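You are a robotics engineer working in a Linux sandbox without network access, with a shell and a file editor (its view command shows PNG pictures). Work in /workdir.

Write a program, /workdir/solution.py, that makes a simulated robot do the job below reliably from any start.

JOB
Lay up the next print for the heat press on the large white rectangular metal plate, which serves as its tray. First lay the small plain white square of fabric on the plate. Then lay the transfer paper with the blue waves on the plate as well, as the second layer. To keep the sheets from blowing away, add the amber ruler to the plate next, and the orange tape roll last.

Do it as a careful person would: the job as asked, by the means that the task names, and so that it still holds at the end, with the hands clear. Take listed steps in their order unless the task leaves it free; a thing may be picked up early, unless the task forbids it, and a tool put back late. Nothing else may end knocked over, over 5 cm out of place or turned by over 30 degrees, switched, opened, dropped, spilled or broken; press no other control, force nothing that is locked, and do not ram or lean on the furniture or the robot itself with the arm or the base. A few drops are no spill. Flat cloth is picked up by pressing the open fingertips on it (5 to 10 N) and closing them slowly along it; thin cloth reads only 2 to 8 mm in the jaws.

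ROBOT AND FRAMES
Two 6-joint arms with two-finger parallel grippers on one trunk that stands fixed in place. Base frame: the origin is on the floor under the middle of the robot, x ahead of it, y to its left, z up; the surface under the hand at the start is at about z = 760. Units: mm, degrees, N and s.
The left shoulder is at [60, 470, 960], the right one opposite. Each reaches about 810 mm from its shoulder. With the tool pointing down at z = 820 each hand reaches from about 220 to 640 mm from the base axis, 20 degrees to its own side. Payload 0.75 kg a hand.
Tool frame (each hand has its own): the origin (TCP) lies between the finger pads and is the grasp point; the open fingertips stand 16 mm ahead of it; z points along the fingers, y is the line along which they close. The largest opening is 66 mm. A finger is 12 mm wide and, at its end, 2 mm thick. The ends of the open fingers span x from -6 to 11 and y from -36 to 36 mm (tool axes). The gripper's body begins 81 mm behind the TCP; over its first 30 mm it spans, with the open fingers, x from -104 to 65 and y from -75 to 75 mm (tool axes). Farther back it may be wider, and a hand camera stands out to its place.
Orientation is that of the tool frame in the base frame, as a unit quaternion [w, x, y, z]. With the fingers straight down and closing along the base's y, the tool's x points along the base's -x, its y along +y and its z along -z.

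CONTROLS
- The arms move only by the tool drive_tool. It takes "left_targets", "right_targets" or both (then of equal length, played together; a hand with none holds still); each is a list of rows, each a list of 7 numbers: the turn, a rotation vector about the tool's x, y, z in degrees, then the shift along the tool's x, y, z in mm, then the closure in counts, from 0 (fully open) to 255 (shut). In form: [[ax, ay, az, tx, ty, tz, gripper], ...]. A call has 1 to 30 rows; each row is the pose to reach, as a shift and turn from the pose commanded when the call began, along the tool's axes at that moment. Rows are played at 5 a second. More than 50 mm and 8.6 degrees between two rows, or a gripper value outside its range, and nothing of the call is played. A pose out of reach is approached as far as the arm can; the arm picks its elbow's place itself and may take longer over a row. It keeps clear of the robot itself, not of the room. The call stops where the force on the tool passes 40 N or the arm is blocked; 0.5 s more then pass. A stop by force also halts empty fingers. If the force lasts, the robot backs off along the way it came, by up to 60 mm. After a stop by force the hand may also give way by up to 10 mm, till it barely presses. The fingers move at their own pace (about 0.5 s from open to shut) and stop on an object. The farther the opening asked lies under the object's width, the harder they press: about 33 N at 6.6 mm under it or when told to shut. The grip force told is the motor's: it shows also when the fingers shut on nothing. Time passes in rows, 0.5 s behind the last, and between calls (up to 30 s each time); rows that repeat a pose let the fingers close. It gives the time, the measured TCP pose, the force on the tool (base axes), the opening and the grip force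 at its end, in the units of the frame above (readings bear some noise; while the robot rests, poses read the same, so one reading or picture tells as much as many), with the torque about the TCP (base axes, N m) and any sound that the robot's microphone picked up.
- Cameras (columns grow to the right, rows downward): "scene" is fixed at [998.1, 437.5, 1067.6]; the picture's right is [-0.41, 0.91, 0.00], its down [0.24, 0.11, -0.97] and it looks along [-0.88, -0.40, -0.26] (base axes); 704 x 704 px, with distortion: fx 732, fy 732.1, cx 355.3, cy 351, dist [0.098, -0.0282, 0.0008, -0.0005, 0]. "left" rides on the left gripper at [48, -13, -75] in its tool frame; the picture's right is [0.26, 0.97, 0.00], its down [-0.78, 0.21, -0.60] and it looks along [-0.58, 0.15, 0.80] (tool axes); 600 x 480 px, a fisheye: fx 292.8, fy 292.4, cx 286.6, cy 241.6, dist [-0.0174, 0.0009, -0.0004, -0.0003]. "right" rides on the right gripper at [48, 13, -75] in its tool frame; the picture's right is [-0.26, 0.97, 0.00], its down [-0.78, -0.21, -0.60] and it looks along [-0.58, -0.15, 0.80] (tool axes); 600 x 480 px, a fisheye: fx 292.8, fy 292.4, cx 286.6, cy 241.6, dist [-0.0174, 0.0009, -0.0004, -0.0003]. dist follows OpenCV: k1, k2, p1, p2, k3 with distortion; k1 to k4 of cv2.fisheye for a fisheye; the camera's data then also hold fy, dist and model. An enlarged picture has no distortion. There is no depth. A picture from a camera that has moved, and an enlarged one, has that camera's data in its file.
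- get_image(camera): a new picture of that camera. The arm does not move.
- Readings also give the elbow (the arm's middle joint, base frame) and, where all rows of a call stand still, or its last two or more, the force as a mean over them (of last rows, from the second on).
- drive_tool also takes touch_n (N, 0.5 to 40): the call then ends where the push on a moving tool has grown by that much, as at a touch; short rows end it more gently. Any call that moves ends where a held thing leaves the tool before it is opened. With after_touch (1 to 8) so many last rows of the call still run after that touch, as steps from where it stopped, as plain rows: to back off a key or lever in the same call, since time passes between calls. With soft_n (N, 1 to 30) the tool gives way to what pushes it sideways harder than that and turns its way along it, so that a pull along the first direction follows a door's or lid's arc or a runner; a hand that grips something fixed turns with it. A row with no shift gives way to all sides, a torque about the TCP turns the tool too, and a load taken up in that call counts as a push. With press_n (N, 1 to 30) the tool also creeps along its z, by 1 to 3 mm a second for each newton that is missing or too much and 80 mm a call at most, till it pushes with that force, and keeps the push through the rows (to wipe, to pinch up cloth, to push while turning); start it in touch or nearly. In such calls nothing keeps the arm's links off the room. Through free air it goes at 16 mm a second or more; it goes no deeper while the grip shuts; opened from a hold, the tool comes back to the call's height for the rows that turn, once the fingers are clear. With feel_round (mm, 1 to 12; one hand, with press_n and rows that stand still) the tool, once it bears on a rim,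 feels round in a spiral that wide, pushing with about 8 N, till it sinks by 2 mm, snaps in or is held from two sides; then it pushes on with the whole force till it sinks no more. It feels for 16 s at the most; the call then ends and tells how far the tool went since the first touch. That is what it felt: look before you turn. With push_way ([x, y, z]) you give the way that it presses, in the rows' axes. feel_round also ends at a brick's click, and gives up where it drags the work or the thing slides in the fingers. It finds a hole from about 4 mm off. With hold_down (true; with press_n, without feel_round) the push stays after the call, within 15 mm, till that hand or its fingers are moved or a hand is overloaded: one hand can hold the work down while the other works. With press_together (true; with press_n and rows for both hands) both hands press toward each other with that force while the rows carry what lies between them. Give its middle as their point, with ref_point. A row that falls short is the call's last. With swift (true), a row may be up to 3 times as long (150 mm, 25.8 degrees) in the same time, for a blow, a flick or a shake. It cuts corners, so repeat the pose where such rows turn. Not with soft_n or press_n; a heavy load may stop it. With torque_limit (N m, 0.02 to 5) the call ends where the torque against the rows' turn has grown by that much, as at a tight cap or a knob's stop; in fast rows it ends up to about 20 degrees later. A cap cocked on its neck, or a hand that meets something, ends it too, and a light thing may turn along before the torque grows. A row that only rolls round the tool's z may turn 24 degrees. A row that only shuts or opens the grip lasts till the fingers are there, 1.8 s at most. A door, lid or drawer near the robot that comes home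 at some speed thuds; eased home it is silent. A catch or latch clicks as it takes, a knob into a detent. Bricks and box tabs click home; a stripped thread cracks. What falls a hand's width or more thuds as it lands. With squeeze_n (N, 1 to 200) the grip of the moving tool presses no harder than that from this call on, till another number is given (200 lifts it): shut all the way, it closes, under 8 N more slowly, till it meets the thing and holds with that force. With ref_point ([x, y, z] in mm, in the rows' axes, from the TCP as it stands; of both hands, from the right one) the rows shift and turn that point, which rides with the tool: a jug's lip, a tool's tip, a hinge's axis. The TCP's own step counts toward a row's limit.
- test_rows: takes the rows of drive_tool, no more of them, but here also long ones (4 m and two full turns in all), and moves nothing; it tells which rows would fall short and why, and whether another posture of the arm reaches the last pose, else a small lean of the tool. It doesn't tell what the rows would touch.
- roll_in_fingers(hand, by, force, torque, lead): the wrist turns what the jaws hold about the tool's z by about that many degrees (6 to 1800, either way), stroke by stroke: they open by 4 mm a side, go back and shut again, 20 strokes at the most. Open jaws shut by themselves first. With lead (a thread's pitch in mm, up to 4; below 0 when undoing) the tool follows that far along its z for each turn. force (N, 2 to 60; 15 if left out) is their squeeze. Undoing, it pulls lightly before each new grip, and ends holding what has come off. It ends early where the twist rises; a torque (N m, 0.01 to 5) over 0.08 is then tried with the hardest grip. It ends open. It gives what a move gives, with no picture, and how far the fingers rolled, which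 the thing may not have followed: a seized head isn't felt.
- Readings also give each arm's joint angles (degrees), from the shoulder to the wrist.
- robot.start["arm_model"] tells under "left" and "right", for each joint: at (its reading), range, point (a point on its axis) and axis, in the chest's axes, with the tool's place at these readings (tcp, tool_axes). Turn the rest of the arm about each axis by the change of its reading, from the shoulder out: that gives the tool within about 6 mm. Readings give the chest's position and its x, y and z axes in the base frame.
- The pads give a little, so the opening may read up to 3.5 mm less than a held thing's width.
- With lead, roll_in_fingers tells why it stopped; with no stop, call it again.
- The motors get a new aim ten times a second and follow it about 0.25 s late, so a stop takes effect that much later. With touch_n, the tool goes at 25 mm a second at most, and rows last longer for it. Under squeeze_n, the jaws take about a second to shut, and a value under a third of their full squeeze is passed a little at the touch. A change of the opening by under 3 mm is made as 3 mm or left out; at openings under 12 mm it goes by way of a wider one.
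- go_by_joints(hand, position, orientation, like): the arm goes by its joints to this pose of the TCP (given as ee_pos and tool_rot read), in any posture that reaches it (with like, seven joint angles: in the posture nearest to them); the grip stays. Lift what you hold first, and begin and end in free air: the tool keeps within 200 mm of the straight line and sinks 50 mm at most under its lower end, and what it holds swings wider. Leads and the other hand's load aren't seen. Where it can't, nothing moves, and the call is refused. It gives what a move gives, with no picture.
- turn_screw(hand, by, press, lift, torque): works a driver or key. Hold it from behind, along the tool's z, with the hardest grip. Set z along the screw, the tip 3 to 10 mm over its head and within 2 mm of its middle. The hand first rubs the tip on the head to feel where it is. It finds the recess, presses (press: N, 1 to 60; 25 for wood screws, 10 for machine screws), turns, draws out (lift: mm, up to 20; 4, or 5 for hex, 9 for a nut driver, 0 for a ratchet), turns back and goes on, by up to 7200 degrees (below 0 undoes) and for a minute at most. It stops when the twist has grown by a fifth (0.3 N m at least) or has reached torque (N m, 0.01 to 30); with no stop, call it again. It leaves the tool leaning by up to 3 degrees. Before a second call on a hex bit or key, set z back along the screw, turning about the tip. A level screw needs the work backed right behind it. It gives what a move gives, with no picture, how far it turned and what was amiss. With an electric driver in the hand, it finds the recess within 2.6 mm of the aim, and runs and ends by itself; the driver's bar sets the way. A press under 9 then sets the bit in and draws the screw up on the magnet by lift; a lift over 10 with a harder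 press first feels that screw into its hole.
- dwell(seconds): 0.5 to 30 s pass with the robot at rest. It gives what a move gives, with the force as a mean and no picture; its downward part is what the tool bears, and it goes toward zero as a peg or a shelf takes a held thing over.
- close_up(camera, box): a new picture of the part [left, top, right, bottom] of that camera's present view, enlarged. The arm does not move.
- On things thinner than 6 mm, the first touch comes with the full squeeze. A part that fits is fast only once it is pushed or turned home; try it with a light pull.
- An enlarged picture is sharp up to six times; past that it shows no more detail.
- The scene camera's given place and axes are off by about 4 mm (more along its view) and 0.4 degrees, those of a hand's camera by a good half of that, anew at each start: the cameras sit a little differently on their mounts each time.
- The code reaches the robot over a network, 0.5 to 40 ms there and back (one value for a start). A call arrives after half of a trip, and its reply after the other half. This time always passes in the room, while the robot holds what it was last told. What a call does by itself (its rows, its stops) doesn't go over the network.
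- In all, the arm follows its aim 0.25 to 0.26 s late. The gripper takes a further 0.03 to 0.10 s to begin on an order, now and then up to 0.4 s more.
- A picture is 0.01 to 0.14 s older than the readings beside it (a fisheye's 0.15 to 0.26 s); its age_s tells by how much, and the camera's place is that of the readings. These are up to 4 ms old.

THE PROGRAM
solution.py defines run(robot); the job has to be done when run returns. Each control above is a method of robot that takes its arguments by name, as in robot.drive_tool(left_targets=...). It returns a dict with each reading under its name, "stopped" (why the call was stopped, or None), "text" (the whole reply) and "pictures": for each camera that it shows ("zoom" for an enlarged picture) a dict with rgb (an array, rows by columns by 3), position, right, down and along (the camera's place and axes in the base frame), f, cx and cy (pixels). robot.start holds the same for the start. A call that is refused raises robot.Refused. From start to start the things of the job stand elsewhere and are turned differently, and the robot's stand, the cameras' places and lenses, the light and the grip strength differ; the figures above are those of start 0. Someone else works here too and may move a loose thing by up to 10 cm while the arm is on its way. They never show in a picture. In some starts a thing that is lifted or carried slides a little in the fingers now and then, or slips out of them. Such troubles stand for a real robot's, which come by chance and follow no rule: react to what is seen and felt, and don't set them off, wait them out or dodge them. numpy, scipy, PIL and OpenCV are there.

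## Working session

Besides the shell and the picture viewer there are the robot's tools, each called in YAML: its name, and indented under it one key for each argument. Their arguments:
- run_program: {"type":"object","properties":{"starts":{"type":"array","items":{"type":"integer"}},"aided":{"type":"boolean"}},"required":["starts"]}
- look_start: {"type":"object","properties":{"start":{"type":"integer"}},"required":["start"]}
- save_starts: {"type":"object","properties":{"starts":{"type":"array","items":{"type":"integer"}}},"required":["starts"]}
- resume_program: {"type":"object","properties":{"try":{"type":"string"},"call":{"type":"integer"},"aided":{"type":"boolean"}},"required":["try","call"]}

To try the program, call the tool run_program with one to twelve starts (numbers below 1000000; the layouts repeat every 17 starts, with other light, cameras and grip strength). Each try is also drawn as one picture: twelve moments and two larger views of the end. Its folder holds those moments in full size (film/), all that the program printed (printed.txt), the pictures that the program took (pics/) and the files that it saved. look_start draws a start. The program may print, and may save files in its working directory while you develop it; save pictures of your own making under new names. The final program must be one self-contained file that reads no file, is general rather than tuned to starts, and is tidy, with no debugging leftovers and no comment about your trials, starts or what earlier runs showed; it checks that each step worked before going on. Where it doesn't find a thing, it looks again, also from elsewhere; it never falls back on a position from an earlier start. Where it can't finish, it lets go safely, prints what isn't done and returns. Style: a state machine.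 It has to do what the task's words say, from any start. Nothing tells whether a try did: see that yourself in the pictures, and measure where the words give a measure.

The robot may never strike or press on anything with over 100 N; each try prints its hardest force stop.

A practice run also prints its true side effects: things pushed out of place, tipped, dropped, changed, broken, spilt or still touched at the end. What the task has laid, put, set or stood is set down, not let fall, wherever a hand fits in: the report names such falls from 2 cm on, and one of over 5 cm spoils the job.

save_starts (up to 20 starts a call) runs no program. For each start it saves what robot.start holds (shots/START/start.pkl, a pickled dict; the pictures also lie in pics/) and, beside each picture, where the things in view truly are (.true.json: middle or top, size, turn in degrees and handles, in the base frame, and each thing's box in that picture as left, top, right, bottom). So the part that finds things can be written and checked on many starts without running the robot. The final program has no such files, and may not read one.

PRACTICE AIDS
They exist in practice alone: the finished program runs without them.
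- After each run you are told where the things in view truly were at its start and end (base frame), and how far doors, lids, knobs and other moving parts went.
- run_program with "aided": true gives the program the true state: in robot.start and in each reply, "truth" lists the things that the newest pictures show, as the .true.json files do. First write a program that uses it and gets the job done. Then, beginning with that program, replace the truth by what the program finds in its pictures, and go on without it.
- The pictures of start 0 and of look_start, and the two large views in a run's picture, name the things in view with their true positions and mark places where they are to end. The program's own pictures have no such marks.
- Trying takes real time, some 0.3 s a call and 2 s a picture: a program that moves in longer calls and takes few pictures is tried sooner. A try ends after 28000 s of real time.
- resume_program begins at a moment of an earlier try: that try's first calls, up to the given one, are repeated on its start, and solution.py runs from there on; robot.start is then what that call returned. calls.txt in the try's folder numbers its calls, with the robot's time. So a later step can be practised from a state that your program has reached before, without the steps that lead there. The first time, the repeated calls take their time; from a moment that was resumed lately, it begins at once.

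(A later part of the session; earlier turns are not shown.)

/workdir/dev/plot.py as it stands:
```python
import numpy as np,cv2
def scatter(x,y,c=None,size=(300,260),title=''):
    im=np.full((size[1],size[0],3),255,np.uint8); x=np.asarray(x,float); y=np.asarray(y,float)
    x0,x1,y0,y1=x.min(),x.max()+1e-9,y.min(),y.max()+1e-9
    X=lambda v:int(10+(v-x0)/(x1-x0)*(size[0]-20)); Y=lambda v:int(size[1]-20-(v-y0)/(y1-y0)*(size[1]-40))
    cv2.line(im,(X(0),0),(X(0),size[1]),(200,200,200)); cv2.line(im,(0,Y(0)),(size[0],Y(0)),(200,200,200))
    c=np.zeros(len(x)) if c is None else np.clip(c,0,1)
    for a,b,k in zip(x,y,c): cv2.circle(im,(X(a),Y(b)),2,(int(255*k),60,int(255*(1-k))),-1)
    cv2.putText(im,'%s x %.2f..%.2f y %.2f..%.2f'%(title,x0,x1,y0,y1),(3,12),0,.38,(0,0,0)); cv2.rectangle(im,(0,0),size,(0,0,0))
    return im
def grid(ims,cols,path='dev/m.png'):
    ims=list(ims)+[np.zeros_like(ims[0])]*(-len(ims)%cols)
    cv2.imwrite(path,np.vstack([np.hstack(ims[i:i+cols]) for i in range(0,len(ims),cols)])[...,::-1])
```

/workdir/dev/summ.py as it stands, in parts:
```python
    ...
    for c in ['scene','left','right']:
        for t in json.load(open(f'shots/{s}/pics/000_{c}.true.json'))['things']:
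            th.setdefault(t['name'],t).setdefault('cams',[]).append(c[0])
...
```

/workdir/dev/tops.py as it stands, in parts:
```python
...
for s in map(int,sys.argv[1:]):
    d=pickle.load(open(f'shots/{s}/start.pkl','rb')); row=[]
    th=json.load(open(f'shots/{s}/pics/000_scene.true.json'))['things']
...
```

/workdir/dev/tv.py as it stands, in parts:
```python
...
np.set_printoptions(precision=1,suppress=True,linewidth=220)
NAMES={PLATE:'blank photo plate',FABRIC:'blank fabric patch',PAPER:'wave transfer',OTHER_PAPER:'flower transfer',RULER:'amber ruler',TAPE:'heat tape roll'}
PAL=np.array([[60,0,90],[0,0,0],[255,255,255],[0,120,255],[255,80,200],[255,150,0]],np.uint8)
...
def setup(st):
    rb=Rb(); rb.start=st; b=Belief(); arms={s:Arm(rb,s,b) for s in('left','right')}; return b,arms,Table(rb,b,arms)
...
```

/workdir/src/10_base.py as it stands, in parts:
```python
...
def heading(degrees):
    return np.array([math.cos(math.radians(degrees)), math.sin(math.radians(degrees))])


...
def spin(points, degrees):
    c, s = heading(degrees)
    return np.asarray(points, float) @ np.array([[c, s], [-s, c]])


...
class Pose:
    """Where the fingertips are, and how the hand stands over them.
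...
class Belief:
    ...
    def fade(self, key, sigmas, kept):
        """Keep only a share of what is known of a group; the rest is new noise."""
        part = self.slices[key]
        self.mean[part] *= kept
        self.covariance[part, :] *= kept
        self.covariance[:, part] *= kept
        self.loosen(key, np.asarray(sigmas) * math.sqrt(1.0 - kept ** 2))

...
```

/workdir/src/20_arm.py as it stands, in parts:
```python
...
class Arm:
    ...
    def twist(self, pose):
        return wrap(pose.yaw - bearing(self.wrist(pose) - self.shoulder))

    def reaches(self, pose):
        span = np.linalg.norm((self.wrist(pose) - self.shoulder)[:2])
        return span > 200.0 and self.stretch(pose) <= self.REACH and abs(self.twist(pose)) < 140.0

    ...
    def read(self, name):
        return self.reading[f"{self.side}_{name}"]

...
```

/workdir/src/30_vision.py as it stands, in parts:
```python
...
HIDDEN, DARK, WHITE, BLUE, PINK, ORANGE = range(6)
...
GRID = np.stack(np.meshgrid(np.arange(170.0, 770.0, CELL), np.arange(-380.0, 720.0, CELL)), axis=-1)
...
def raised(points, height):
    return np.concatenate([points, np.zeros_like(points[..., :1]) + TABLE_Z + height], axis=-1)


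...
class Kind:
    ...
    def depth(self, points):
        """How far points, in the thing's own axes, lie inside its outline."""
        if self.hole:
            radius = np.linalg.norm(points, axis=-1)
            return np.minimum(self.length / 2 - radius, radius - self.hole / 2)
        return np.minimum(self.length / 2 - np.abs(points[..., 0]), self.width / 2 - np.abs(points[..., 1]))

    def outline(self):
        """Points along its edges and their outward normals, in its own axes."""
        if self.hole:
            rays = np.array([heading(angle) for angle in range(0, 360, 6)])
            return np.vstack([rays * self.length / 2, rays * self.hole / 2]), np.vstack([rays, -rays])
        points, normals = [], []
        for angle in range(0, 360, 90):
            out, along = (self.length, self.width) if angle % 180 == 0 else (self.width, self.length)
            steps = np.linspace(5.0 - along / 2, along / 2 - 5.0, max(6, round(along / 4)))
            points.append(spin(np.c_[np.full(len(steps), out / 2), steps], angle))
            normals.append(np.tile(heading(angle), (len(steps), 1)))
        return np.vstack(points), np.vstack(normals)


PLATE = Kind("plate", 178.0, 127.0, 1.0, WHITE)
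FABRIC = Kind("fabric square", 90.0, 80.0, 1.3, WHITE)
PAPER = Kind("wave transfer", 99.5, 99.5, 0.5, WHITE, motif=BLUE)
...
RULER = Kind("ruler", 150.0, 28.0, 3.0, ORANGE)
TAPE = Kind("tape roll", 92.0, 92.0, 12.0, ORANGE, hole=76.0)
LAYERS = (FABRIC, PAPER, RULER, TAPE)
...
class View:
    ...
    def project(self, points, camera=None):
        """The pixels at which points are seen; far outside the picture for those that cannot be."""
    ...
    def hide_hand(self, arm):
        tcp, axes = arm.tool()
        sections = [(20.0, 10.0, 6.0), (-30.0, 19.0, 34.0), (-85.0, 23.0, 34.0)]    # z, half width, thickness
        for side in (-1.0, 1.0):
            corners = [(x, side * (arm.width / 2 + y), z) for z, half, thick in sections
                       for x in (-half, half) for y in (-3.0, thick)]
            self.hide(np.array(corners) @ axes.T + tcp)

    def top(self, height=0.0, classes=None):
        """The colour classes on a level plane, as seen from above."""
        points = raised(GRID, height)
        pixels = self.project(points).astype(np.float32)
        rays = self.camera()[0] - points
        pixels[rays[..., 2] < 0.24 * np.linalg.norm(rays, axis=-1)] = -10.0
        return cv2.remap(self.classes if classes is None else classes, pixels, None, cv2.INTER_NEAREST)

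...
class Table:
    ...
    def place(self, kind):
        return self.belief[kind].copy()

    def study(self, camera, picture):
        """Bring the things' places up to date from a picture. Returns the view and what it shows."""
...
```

View /workdir/dev/m.png

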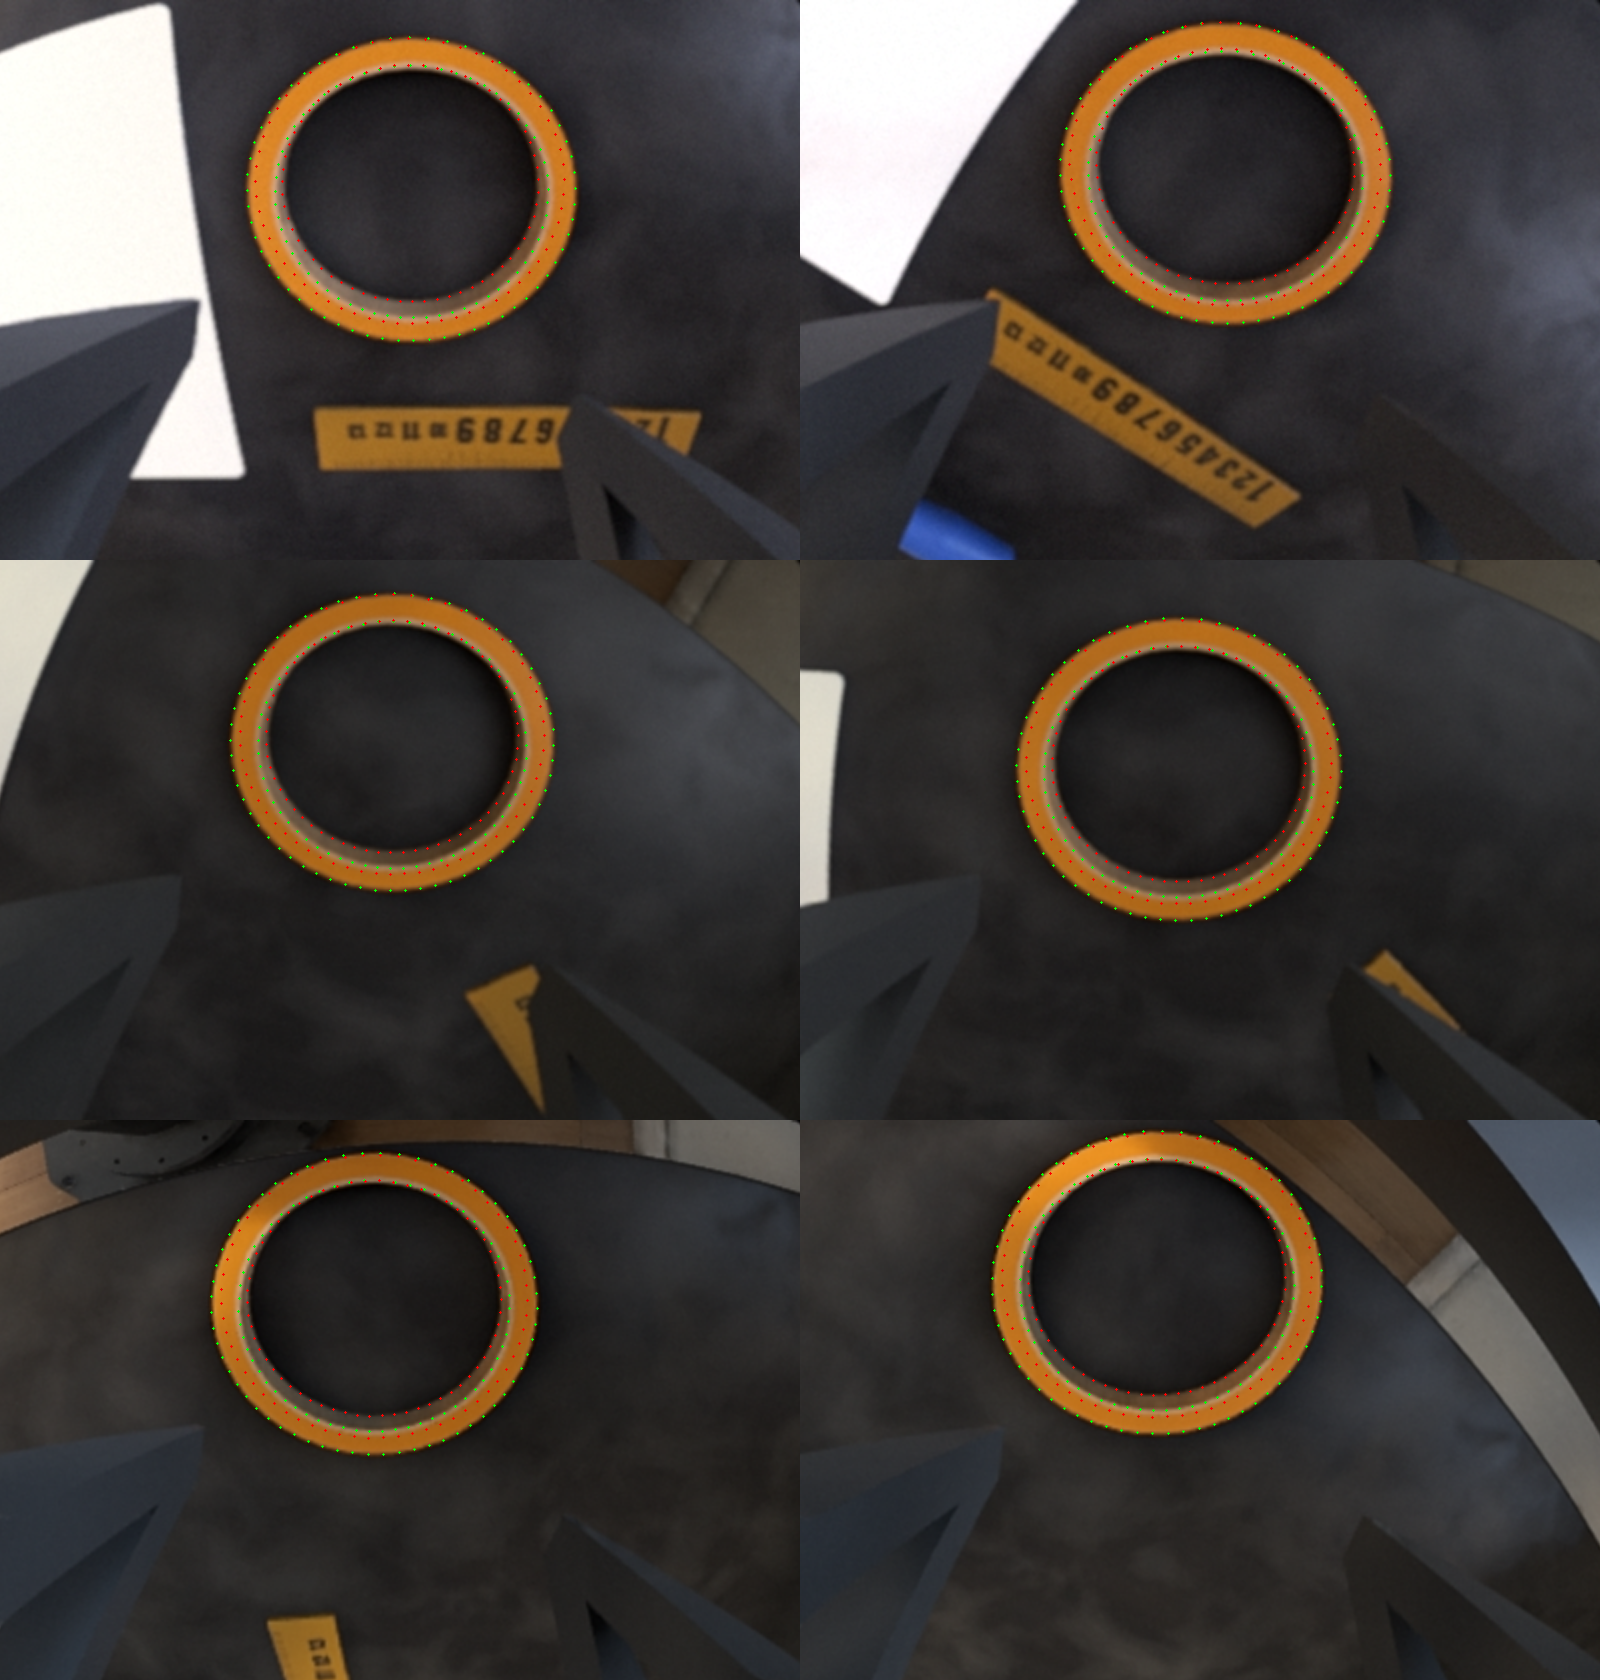

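```bash
cd /workdir; python - <<'E'
s=open('src/30_vision.py').read()
s=s.replace('''            rays = np.array([heading(angle) for angle in range(0, 360, 6)])
            return np.vstack([rays * self.length / 2, rays * self.hole / 2]), np.vstack([rays, -rays])''','''            rays = np.array([heading(angle) for angle in range(0, 360, 4)])
            return rays * self.length / 2, rays''').replace("hole=76.0","hole=75.0")
s=s.replace("sections = [(20.0, 10.0, 6.0), (-30.0, 19.0, 34.0), (-85.0, 23.0, 34.0)]","sections = [(19.0, 9.0, 5.0), (-35.0, 18.0, 30.0), (-85.0, 22.0, 32.0)]")
open('src/30_vision.py','w').write(s)
E
cat > dev/stat.py <<'E'
import sys
exec(open('dev/tv.py').read().split("if __name__")[0]); exec(open('dev/plot.py').read())
rows=[]
for run in [f'shots/{i}' for i in range(17)]+sorted(glob.glob('runs/00[89]*')):
    if 'shots' in run: st=pickle.load(open(run+'/start.pkl','rb')); rec=[]
    else: st,rec=pickle.load(open(run+'/log.pkl','rb'))
    b,arms,table=setup(st)
    for tag,h,rep,pic,tr in [('start',c,st,st['pictures'][c],None) for c in('right','left')]+rec[::2]:
        a=arms[h]; q=a.angles; a.reading=rep; b.fade((h,'trim'),a.TRIM_SIGMAS,math.exp(-abs(a.angles-q).sum()/80))
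        view,seen=table.study(h,pic)
        sm=cv2.GaussianBlur(pic['rgb'].astype('f'),(0,0),.8); high,low=sm.max(2),sm.min(2)
        pale=sm[(low>120)&(low>.72*high)]; cast=np.median(pale,0) if len(pale)>200 else np.full(3,200.)
        vis=view.top()!=HIDDEN; T=cv2.remap(sm,view.project(raised(GRID,0)).astype('f'),None,cv2.INTER_LINEAR)
        free=vis&(GRID[...,0]>250)&(GRID[...,0]<480)&(abs(GRID[...,1]-150)<400); w=[]
        for k in table.known:
            p=table.place(k); d=k.depth(spin(GRID-p[:2],-p[2])); free&=d<-15
            if k in seen and k in(PLATE,FABRIC): w.append(T[vis&(d>6)].max(1))
        if len(table.known&{PLATE,FABRIC,PAPER})==3 and w and free.sum()>500:
            w=np.concatenate(w); f=T[free].min(1)
            if len(w): rows.append([cast.max(),np.percentile(w,3),np.median(w),np.median(f),np.percentile(f,97),np.percentile(T[free].max(1),97)])
rows=np.array(rows); print(len(rows)); print(np.percentile(rows,[0,2,10,50,90,98,100],axis=0)); print(np.round(np.percentile(rows/rows[:,:1],[0,2,10,50,90,98,100],axis=0)*100))
E
time python dev/stat.py
```

```text
88
[[160.5  90.8 189.4  24.1  35.7  40.5]
 [168.  131.2 201.7  27.4  43.2  48.6]
 [184.3 193.  213.   34.9  49.3  59.6]
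 [207.9 241.3 248.6  48.2  67.4  89.3]
 [245.3 254.3 254.8  66.2  95.3 126.2]
 [254.  254.4 254.9  78.7 119.5 159.5]
 [254.4 254.4 254.9  98.5 176.1 195.4]]
[[100.  44. 100.  14.  18.  21.]
 [100.  68. 100.  14.  22.  25.]
 [100.  96. 101.  18.  25.  29.]
 [100. 106. 112.  23.  34.  41.]
 [100. 131. 133.  31.  47.  56.]
 [100. 139. 143.  34.  52.  69.]
 [100. 142. 147.  61. 110. 122.]]
real	1m20.447s
user	1m20.241s
sys	0m0.668s
```

```bash
cd /workdir; python - <<'E'
import pickle
L=pickle.load(open('runs/007_start17/log.pkl','rb'))
for i,(tag,r) in enumerate(L[:24]):
    if 'right_ee_pos' in r: print(i,tag,r['t'],r['right_ee_pos'],r['right_force'],r.get('right_mean force'),r['right_wrist_torque'],r['right_width'],r['right_finger_force'],r['right_joint angles'],r['stopped'])
print([r['text'] for tag,r in L if tag=='pinch'][0][:1500])
print({r['stopped'] for run in (0,17,34,51,68,85,102,119) for tag,r in pickle.load(open(f'runs/007_start{run}/log.pkl','rb'))})
E
cat runs/007_start{0,17,34}/out.txt | cut -c1-170
```

```text
0 move 2.4 [440.5, -137.8, 868.2] [2.3, 2.4, 5.5] [1.8, 1.9, 5.3] [-0.23, 0.27, 0.01] 28.1 0.0 [41.0, 34.9, 0.0, 75.4, 0.2, 68.8, 36.9] None
1 move 3.7 [440.4, -138.7, 834.9] [1.3, 2.3, 5.8] [1.76, 2.22, 5.49] [-0.26, 0.25, 0.01] 28.1 0.1 [41.0, 38.0, 0.0, 76.6, 0.2, 65.4, 36.3] None
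3 move 5.4 [441.6, -141.9, 792.7] [2.8, 1.9, 5.7] None [-0.15, 0.29, 0.0] 28.1 0.0 [41.1, 41.4, 0.0, 79.3, -1.2, 58.8, 38.4] None
4 move 6.3 [440.4, -140.0, 777.6] [2.4, 1.1, 5.4] None [-0.16, 0.34, -0.05] 28.1 0.0 [41.4, 42.8, 0.0, 80.0, -1.3, 56.1, 38.9] None
5 press 8.8 [441.6, -138.9, 777.4] [-0.6, -1.9, 11.6] [-0.3, -0.71, 12.15] [0.12, -0.04, -0.02] 28.1 0.6 [41.4, 42.8, 0.0, 80.1, -1.4, 55.5, 39.0] None
6 pinch 17.0 [441.7, -138.5, 777.5] [-9.0, -7.1, 11.4] [-8.8, -7.49, 11.85] [0.18, -0.19, -0.01] 3.6 3.4 [41.4, 42.9, 0.0, 79.9, -1.3, 55.7, 39.0] None
8 lift 19.7 [435.9, -143.8, 845.0] [1.6, 0.5, -9.2] [0.89, 0.15, -8.86] [0.22, -0.23, -0.02] 1.7 24.6 [41.5, 37.1, 0.0, 76.2, -1.4, 68.6, 39.0] None
11 move 21.4 [442.8, -137.4, 834.6] [-12.4, -9.8, 3.0] None [-0.21, 0.25, -0.02] 1.7 24.4 [41.5, 38.3, 0.0, 76.1, -1.4, 65.3, 39.0] None
12 move 23.3 [442.5, -137.4, 781.5] [3.1, 0.7, 5.9] None [-0.16, 0.3, -0.01] 1.7 25.0 [41.5, 43.0, 0.0, 78.6, -1.5, 57.4, 39.1] None
13 press 25.0 [443.5, -136.5, 777.4] [1.5, 0.8, 12.2] [1.3, 0.72, 8.36] [-0.22, 0.45, -0.04] 1.7 25.6 [41.5, 43.4, 0.0, 78.8, -1.5, 56.4, 39.1] None
14 open 26.7 [443.8, -135.6, 777.4] [6.4, 6.1, 9.1] [3.88, 3.93, 9.97] [-0.32, 0.33, 0.04] 26.4 0.0 [41.5, 43.4, 0.0, 78.8, -1.5, 56.2, 39.1] None
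16 move 29.3 [438.0, -141.2, 859.5] [0.6, 0.5, -9.4] [0.75, 0.31, -8.47] [0.19, -0.33, -0.01] 27.7 0.0 [41.6, 36.8, 0.0, 73.9, -1.4, 71.5, 39.0] None
18 move 31.3 [318.8, -187.4, 865.6] [11.8, 11.3, -4.5] [10.91, 10.72, -3.74] [-0.2, 0.24, 0.04] 23.8 0.1 [47.7, 14.6, 0.0, 110.0, -0.3, 54.6, 52.2] None
19 move 32.6 [319.2, -186.2, 849.6] [1.6, 1.4, 7.0] [1.67, 0.9, 6.22] [-0.27, 0.21, 0.04] 23.8 0.0 [47.7, 15.6, 0.0, 112.2, -0.3, 49.6, 52.7] None
21 move 34.2 [314.1, -191.6, 791.1] [2.7, 2.4, 6.4] None [-0.19, 0.2, 0.01] 23.8 0.0 [47.8, 23.0, 0.0, 114.7, -0.5, 41.4, 54.1] None
22 move 35.1 [313.7, -191.9, 777.5] [-0.7, -1.1, 5.8] None [-0.25, 0.22, -0.01] 23.8 0.1 [47.8, 25.1, 0.0, 114.7, -0.5, 39.7, 54.1] None
23 press 37.7 [314.6, -190.8, 776.8] [-4.6, -6.1, 14.8] [-4.51, -5.59, 12.84] [-0.1, 0.29, -0.01] 23.4 0.0 [48.0, 25.2, 0.0, 114.7, -1.1, 39.3, 54.7] None
t: 17.0
left_ee_pos: [434.5, 373.7, 971.0]
left_tool_rot: [-0.005, 0.001, 1.0, 0.002]
left_force: [2.5, -1.1, 0.2]
left_mean force: [2.7, -0.68, 0.87]
left_wrist_torque: [0.05, 0.17, -0.04]
left_width: 66.0
left_finger_force: 0.0
left_joint angles: [14.5, 7.7, 0.0, 97.5, 0.0, 75.5, 14.3]
left_elbow: [155.9, 445.1, 1248.9]
right_ee_pos: [441.7, -138.5, 777.5]
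right_tool_rot: [0.017, -0.028, 0.999, 0.001]
right_force: [-9.0, -7.1, 11.4]
right_mean force: [-8.8, -7.49, 11.85]
right_wrist_torque: [0.18, -0.19, -0.01]
right_width: 3.6
right_finger_force: 3.4
right_joint angles: [41.4, 42.9, 0.0, 79.9, -1.3, 55.7, 39.0]
right_elbow: [245.9, -305.9, 1138.9]
right joints allow a turn about the tool's z of: [130.0, -210.0]
chest position: [-0.1, 0.0, 960.0]
chest axes: [[1.0, 0.0, 0.0002], [0.0, 1.0, 0.0], [-0.0002, 0.0, 1.0]]
{None, 'stopped in row 7 (right hand): the held thing left the tool; the commanded pose is now the measured one', 'stopped in row 5 (right hand): the held thing left the tool; the commanded pose is now the measured one'}
VAR blank fab 0 0 0 20 7 0
    pressed: roll 0.38 off [ 2.   1.7 15.6] Fz 11.23
    shut w 1.8 ff 0.1 dt 7.7 None
    shut c [440.0, -135.0, 763.0] top 776.0 open 0.95 cz [761. 761. 776. 761.] yaw 8
    lift w 0.0 ff 25.5 z 844.0 None
    lift c [432.0, -145.0, 761.0] top 765.0 open 1.0 cz [761. 761. 761. 761.] yaw 9
VAR wave tran 0 -47.0 0 30 7 0
    pressed: roll 0.57 off [ 0.3  1.3 16.9] Fz 12.12
    shut w 4.3 ff 4.4 dt 8.5 None
    shut c [318.0, -145.0, 768.0] top 779.0 open 1.0 cz [776. 761. 770. 779.] yaw -1
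    lift w 0.0 ff 25.7 z 800.7 stopped in row 5 (right hand): the held thing left the tool; the commanded pose is now the measured one
    lift c [313.0, -154.0, 763.0] top 771.0 open 1.0 cz [765. 767. 771. 762.] yaw -3
VAR blank fab 0 0 0 28 7 0
    pressed: roll 0.47 off [ 1.9  1.1 19.9] Fz 12.15
    shut w 3.6 ff 3.4 dt 8.2 None
    shut c [441.0, -139.0, 762.0] top 773.0 open 0.76 cz [761. 761. 766. 761.] yaw 5
    lift w 1.7 ff 24.6 z 845.0 None
    lift c [432.0, -148.0, 819.0] top 840.0 open 0.54 cz [815. 803. 812. 786.] yaw 18
    opened c [440.0, -134.0, 766.0] top 783.0 open 0.88 cz [763. 783. 762. 761.] yaw 25
    after c [429.0, -139.0, 761.0] top 768.0 open 1.0 cz [761. 761. 761. 761.] yaw 23
VAR wave tran 0 -50.0 0 24 7 0
    pressed: roll 0.01 off [-0.3 -0.2 21.1] Fz 12.84
    shut w 0.0 ff 19.9 dt 3.7 None
    shut c [322.0, -146.0, 760.0] top 760.0 open 1.0 cz [760. 760. 760. 760.] yaw -7
    lift w 0.0 ff 19.8 z 856.6 None
    lift c [317.0, -152.0, 760.0] top 760.0 open 1.0 cz [760. 760. 760. 760.] yaw -8
VAR blank fab 0 -40.0 0 30 7 0
    pressed: roll 0.18 off [ 1.9  0.5 12. ] Fz 10.67
    shut w 2.3 ff 14.5 dt 7.4 None
    shut c [434.0, -148.0, 762.0] top 772.0 open 0.94 cz [761. 770. 764. 761.] yaw 15
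    lift w 2.0 ff 14.2 z 846.3 None
    lift c [429.0, -175.0, 796.0] top 836.0 open 0.5 cz [763. 825. 830. 761.] yaw 16
    opened c [435.0, -178.0, 765.0] top 776.0 open 0.62 cz [766. 775. 776. 767.] yaw 16
    after c [430.0, -191.0, 762.0] top 769.0 open 1.0 cz [761. 762. 768. 761.] yaw 18
VAR wave tran 0 -44.0 0 32 7 1
    pressed: roll -0.79 off [-0.1  0.6 13.5] Fz 11.46
    shut w 0.0 ff 25.8 dt 3.0 None
    shut c [322.0, -151.0, 760.0] top 763.0 open 1.0 cz [760. 763. 760. 760.] yaw -9
    lift w 0.0 ff 26.1 z 855.4 None
    lift c [317.0, -158.0, 761.0] top 764.0 open 1.0 cz [760. 764. 762. 760.] yaw -9
```

```bash
cd /workdir; cat > /tmp/p.py <<'E'
import sys
exec(open('dev/tv.py').read().split("if __name__")[0])
for s in range(17):
    st=pickle.load(open(f'shots/{s}/start.pkl','rb')); truth={t['name']:t for c in('scene','left','right') for t in json.load(open(f'shots/{s}/pics/000_{c}.true.json'))['things']}
    b,arms,table=setup(st); pl=truth['blank photo plate']; P=np.array(pl['centre'][:2]); py=pl['yaw']+90; out=''
    for kind,yaw0 in((FABRIC,-86),(PAPER,-95)):
        C=np.array(truth[NAMES[kind]]['centre'][:2]); res=[]
        for a in arms.values():
            best=(99,)
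            for k in range(4):
              for flip in((1,-1) if kind is PAPER else (1,)):
                n=yaw0+90*k; pick=Pose(*(C+(42 if kind is PAPER else 0)*heading(n)),0,n-90*flip)
                l1=next((l for l in range(0,41,2) if a.reaches(replace(pick,lean=l))),99)
                for j in range(4):
                    m=py+90*j; put=Pose(*(P+(20 if kind is PAPER else 0)*heading(m)),0,m-90*flip)
                    l2=next((l for l in range(0,51,2) if a.reaches(replace(put,lean=l))),99)
                    best=min(best,(max(l1*1.3,l2)+.01*l1+.01*l2+.001*abs(a.twist(pick)),l1,l2,round(a.twist(pick)),round(a.twist(put))))
            res.append('%s %-20s'%(a.side[0],best[1:]))
        out+=' | '+kind.name[:3]+' '+' '.join(res)
    print(s,out)
E
python /tmp/p.py
```

```text
0  | fab l ()                   r (0, 20, -37, 39)     | wav l (14, 0, -25, -115)   r (0, 16, 28, 38)     
1  | fab l (26, 0, -36, -111)   r (4, 34, -41, -36)    | wav l (0, 0, -33, -112)    r (0, 28, 35, -35)    
2  | fab l (40, 8, -34, -47)    r (0, 38, -37, 41)     | wav l (4, 4, 54, 42)       r (0, 30, 30, 40)     
3  | fab l (26, 0, -36, -59)    r (4, 44, -41, 12)     | wav l (0, 0, -33, -58)     r (0, 42, 27, 10)     
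4  | fab l ()                   r (0, 0, -37, -118)    | wav l (14, 0, -25, -90)    r (0, 0, 28, -117)    
5  | fab l (26, 0, -36, -51)    r (4, 22, -41, 21)     | wav l (0, 0, -33, -49)     r (0, 20, 27, 20)     
6  | fab l (26, 0, -36, -58)    r (4, 16, -41, 10)     | wav l (0, 0, -33, -57)     r (0, 14, 27, 8)      
7  | fab l (14, 0, -33, -61)    r (0, 30, -45, 12)     | wav l (0, 0, -28, -60)     r (0, 28, 22, 10)     
8  | fab l (26, 0, -30, -131)   r (0, 14, -41, 35)     | wav l (0, 0, -26, -133)    r (0, 10, 25, 34)     
9  | fab l (26, 0, -30, -51)    r (0, 16, -41, 27)     | wav l (0, 0, -26, -50)     r (0, 12, 25, 25)     
10  | fab l (40, 0, -34, -133)   r (0, 18, -37, 37)     | wav l (4, 0, 54, -131)     r (0, 14, 30, 35)     
11  | fab l ()                   r (0, 12, -37, 34)     | wav l (14, 0, -25, -133)   r (0, 8, 28, 33)      
12  | fab l (40, 0, -34, -121)   r (0, 26, -37, -39)    | wav l (4, 0, 54, -33)      r (0, 20, 38, -38)    
13  | fab l (14, 0, -33, -59)    r (0, 30, -45, 14)     | wav l (0, 0, -28, -58)     r (0, 28, 22, 12)     
14  | fab l ()                   r (0, 12, -37, -49)    | wav l (14, 6, -25, -40)    r (0, 6, 28, 40)      
15  | fab l ()                   r (0, 0, -37, -80)     | wav l (14, 0, -25, -140)   r (0, 0, 28, -80)     
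16  | fab l ()                   r (0, 0, -34, -66)     | wav l (22, 0, -29, -120)   r (0, 0, 34, -66)     
```

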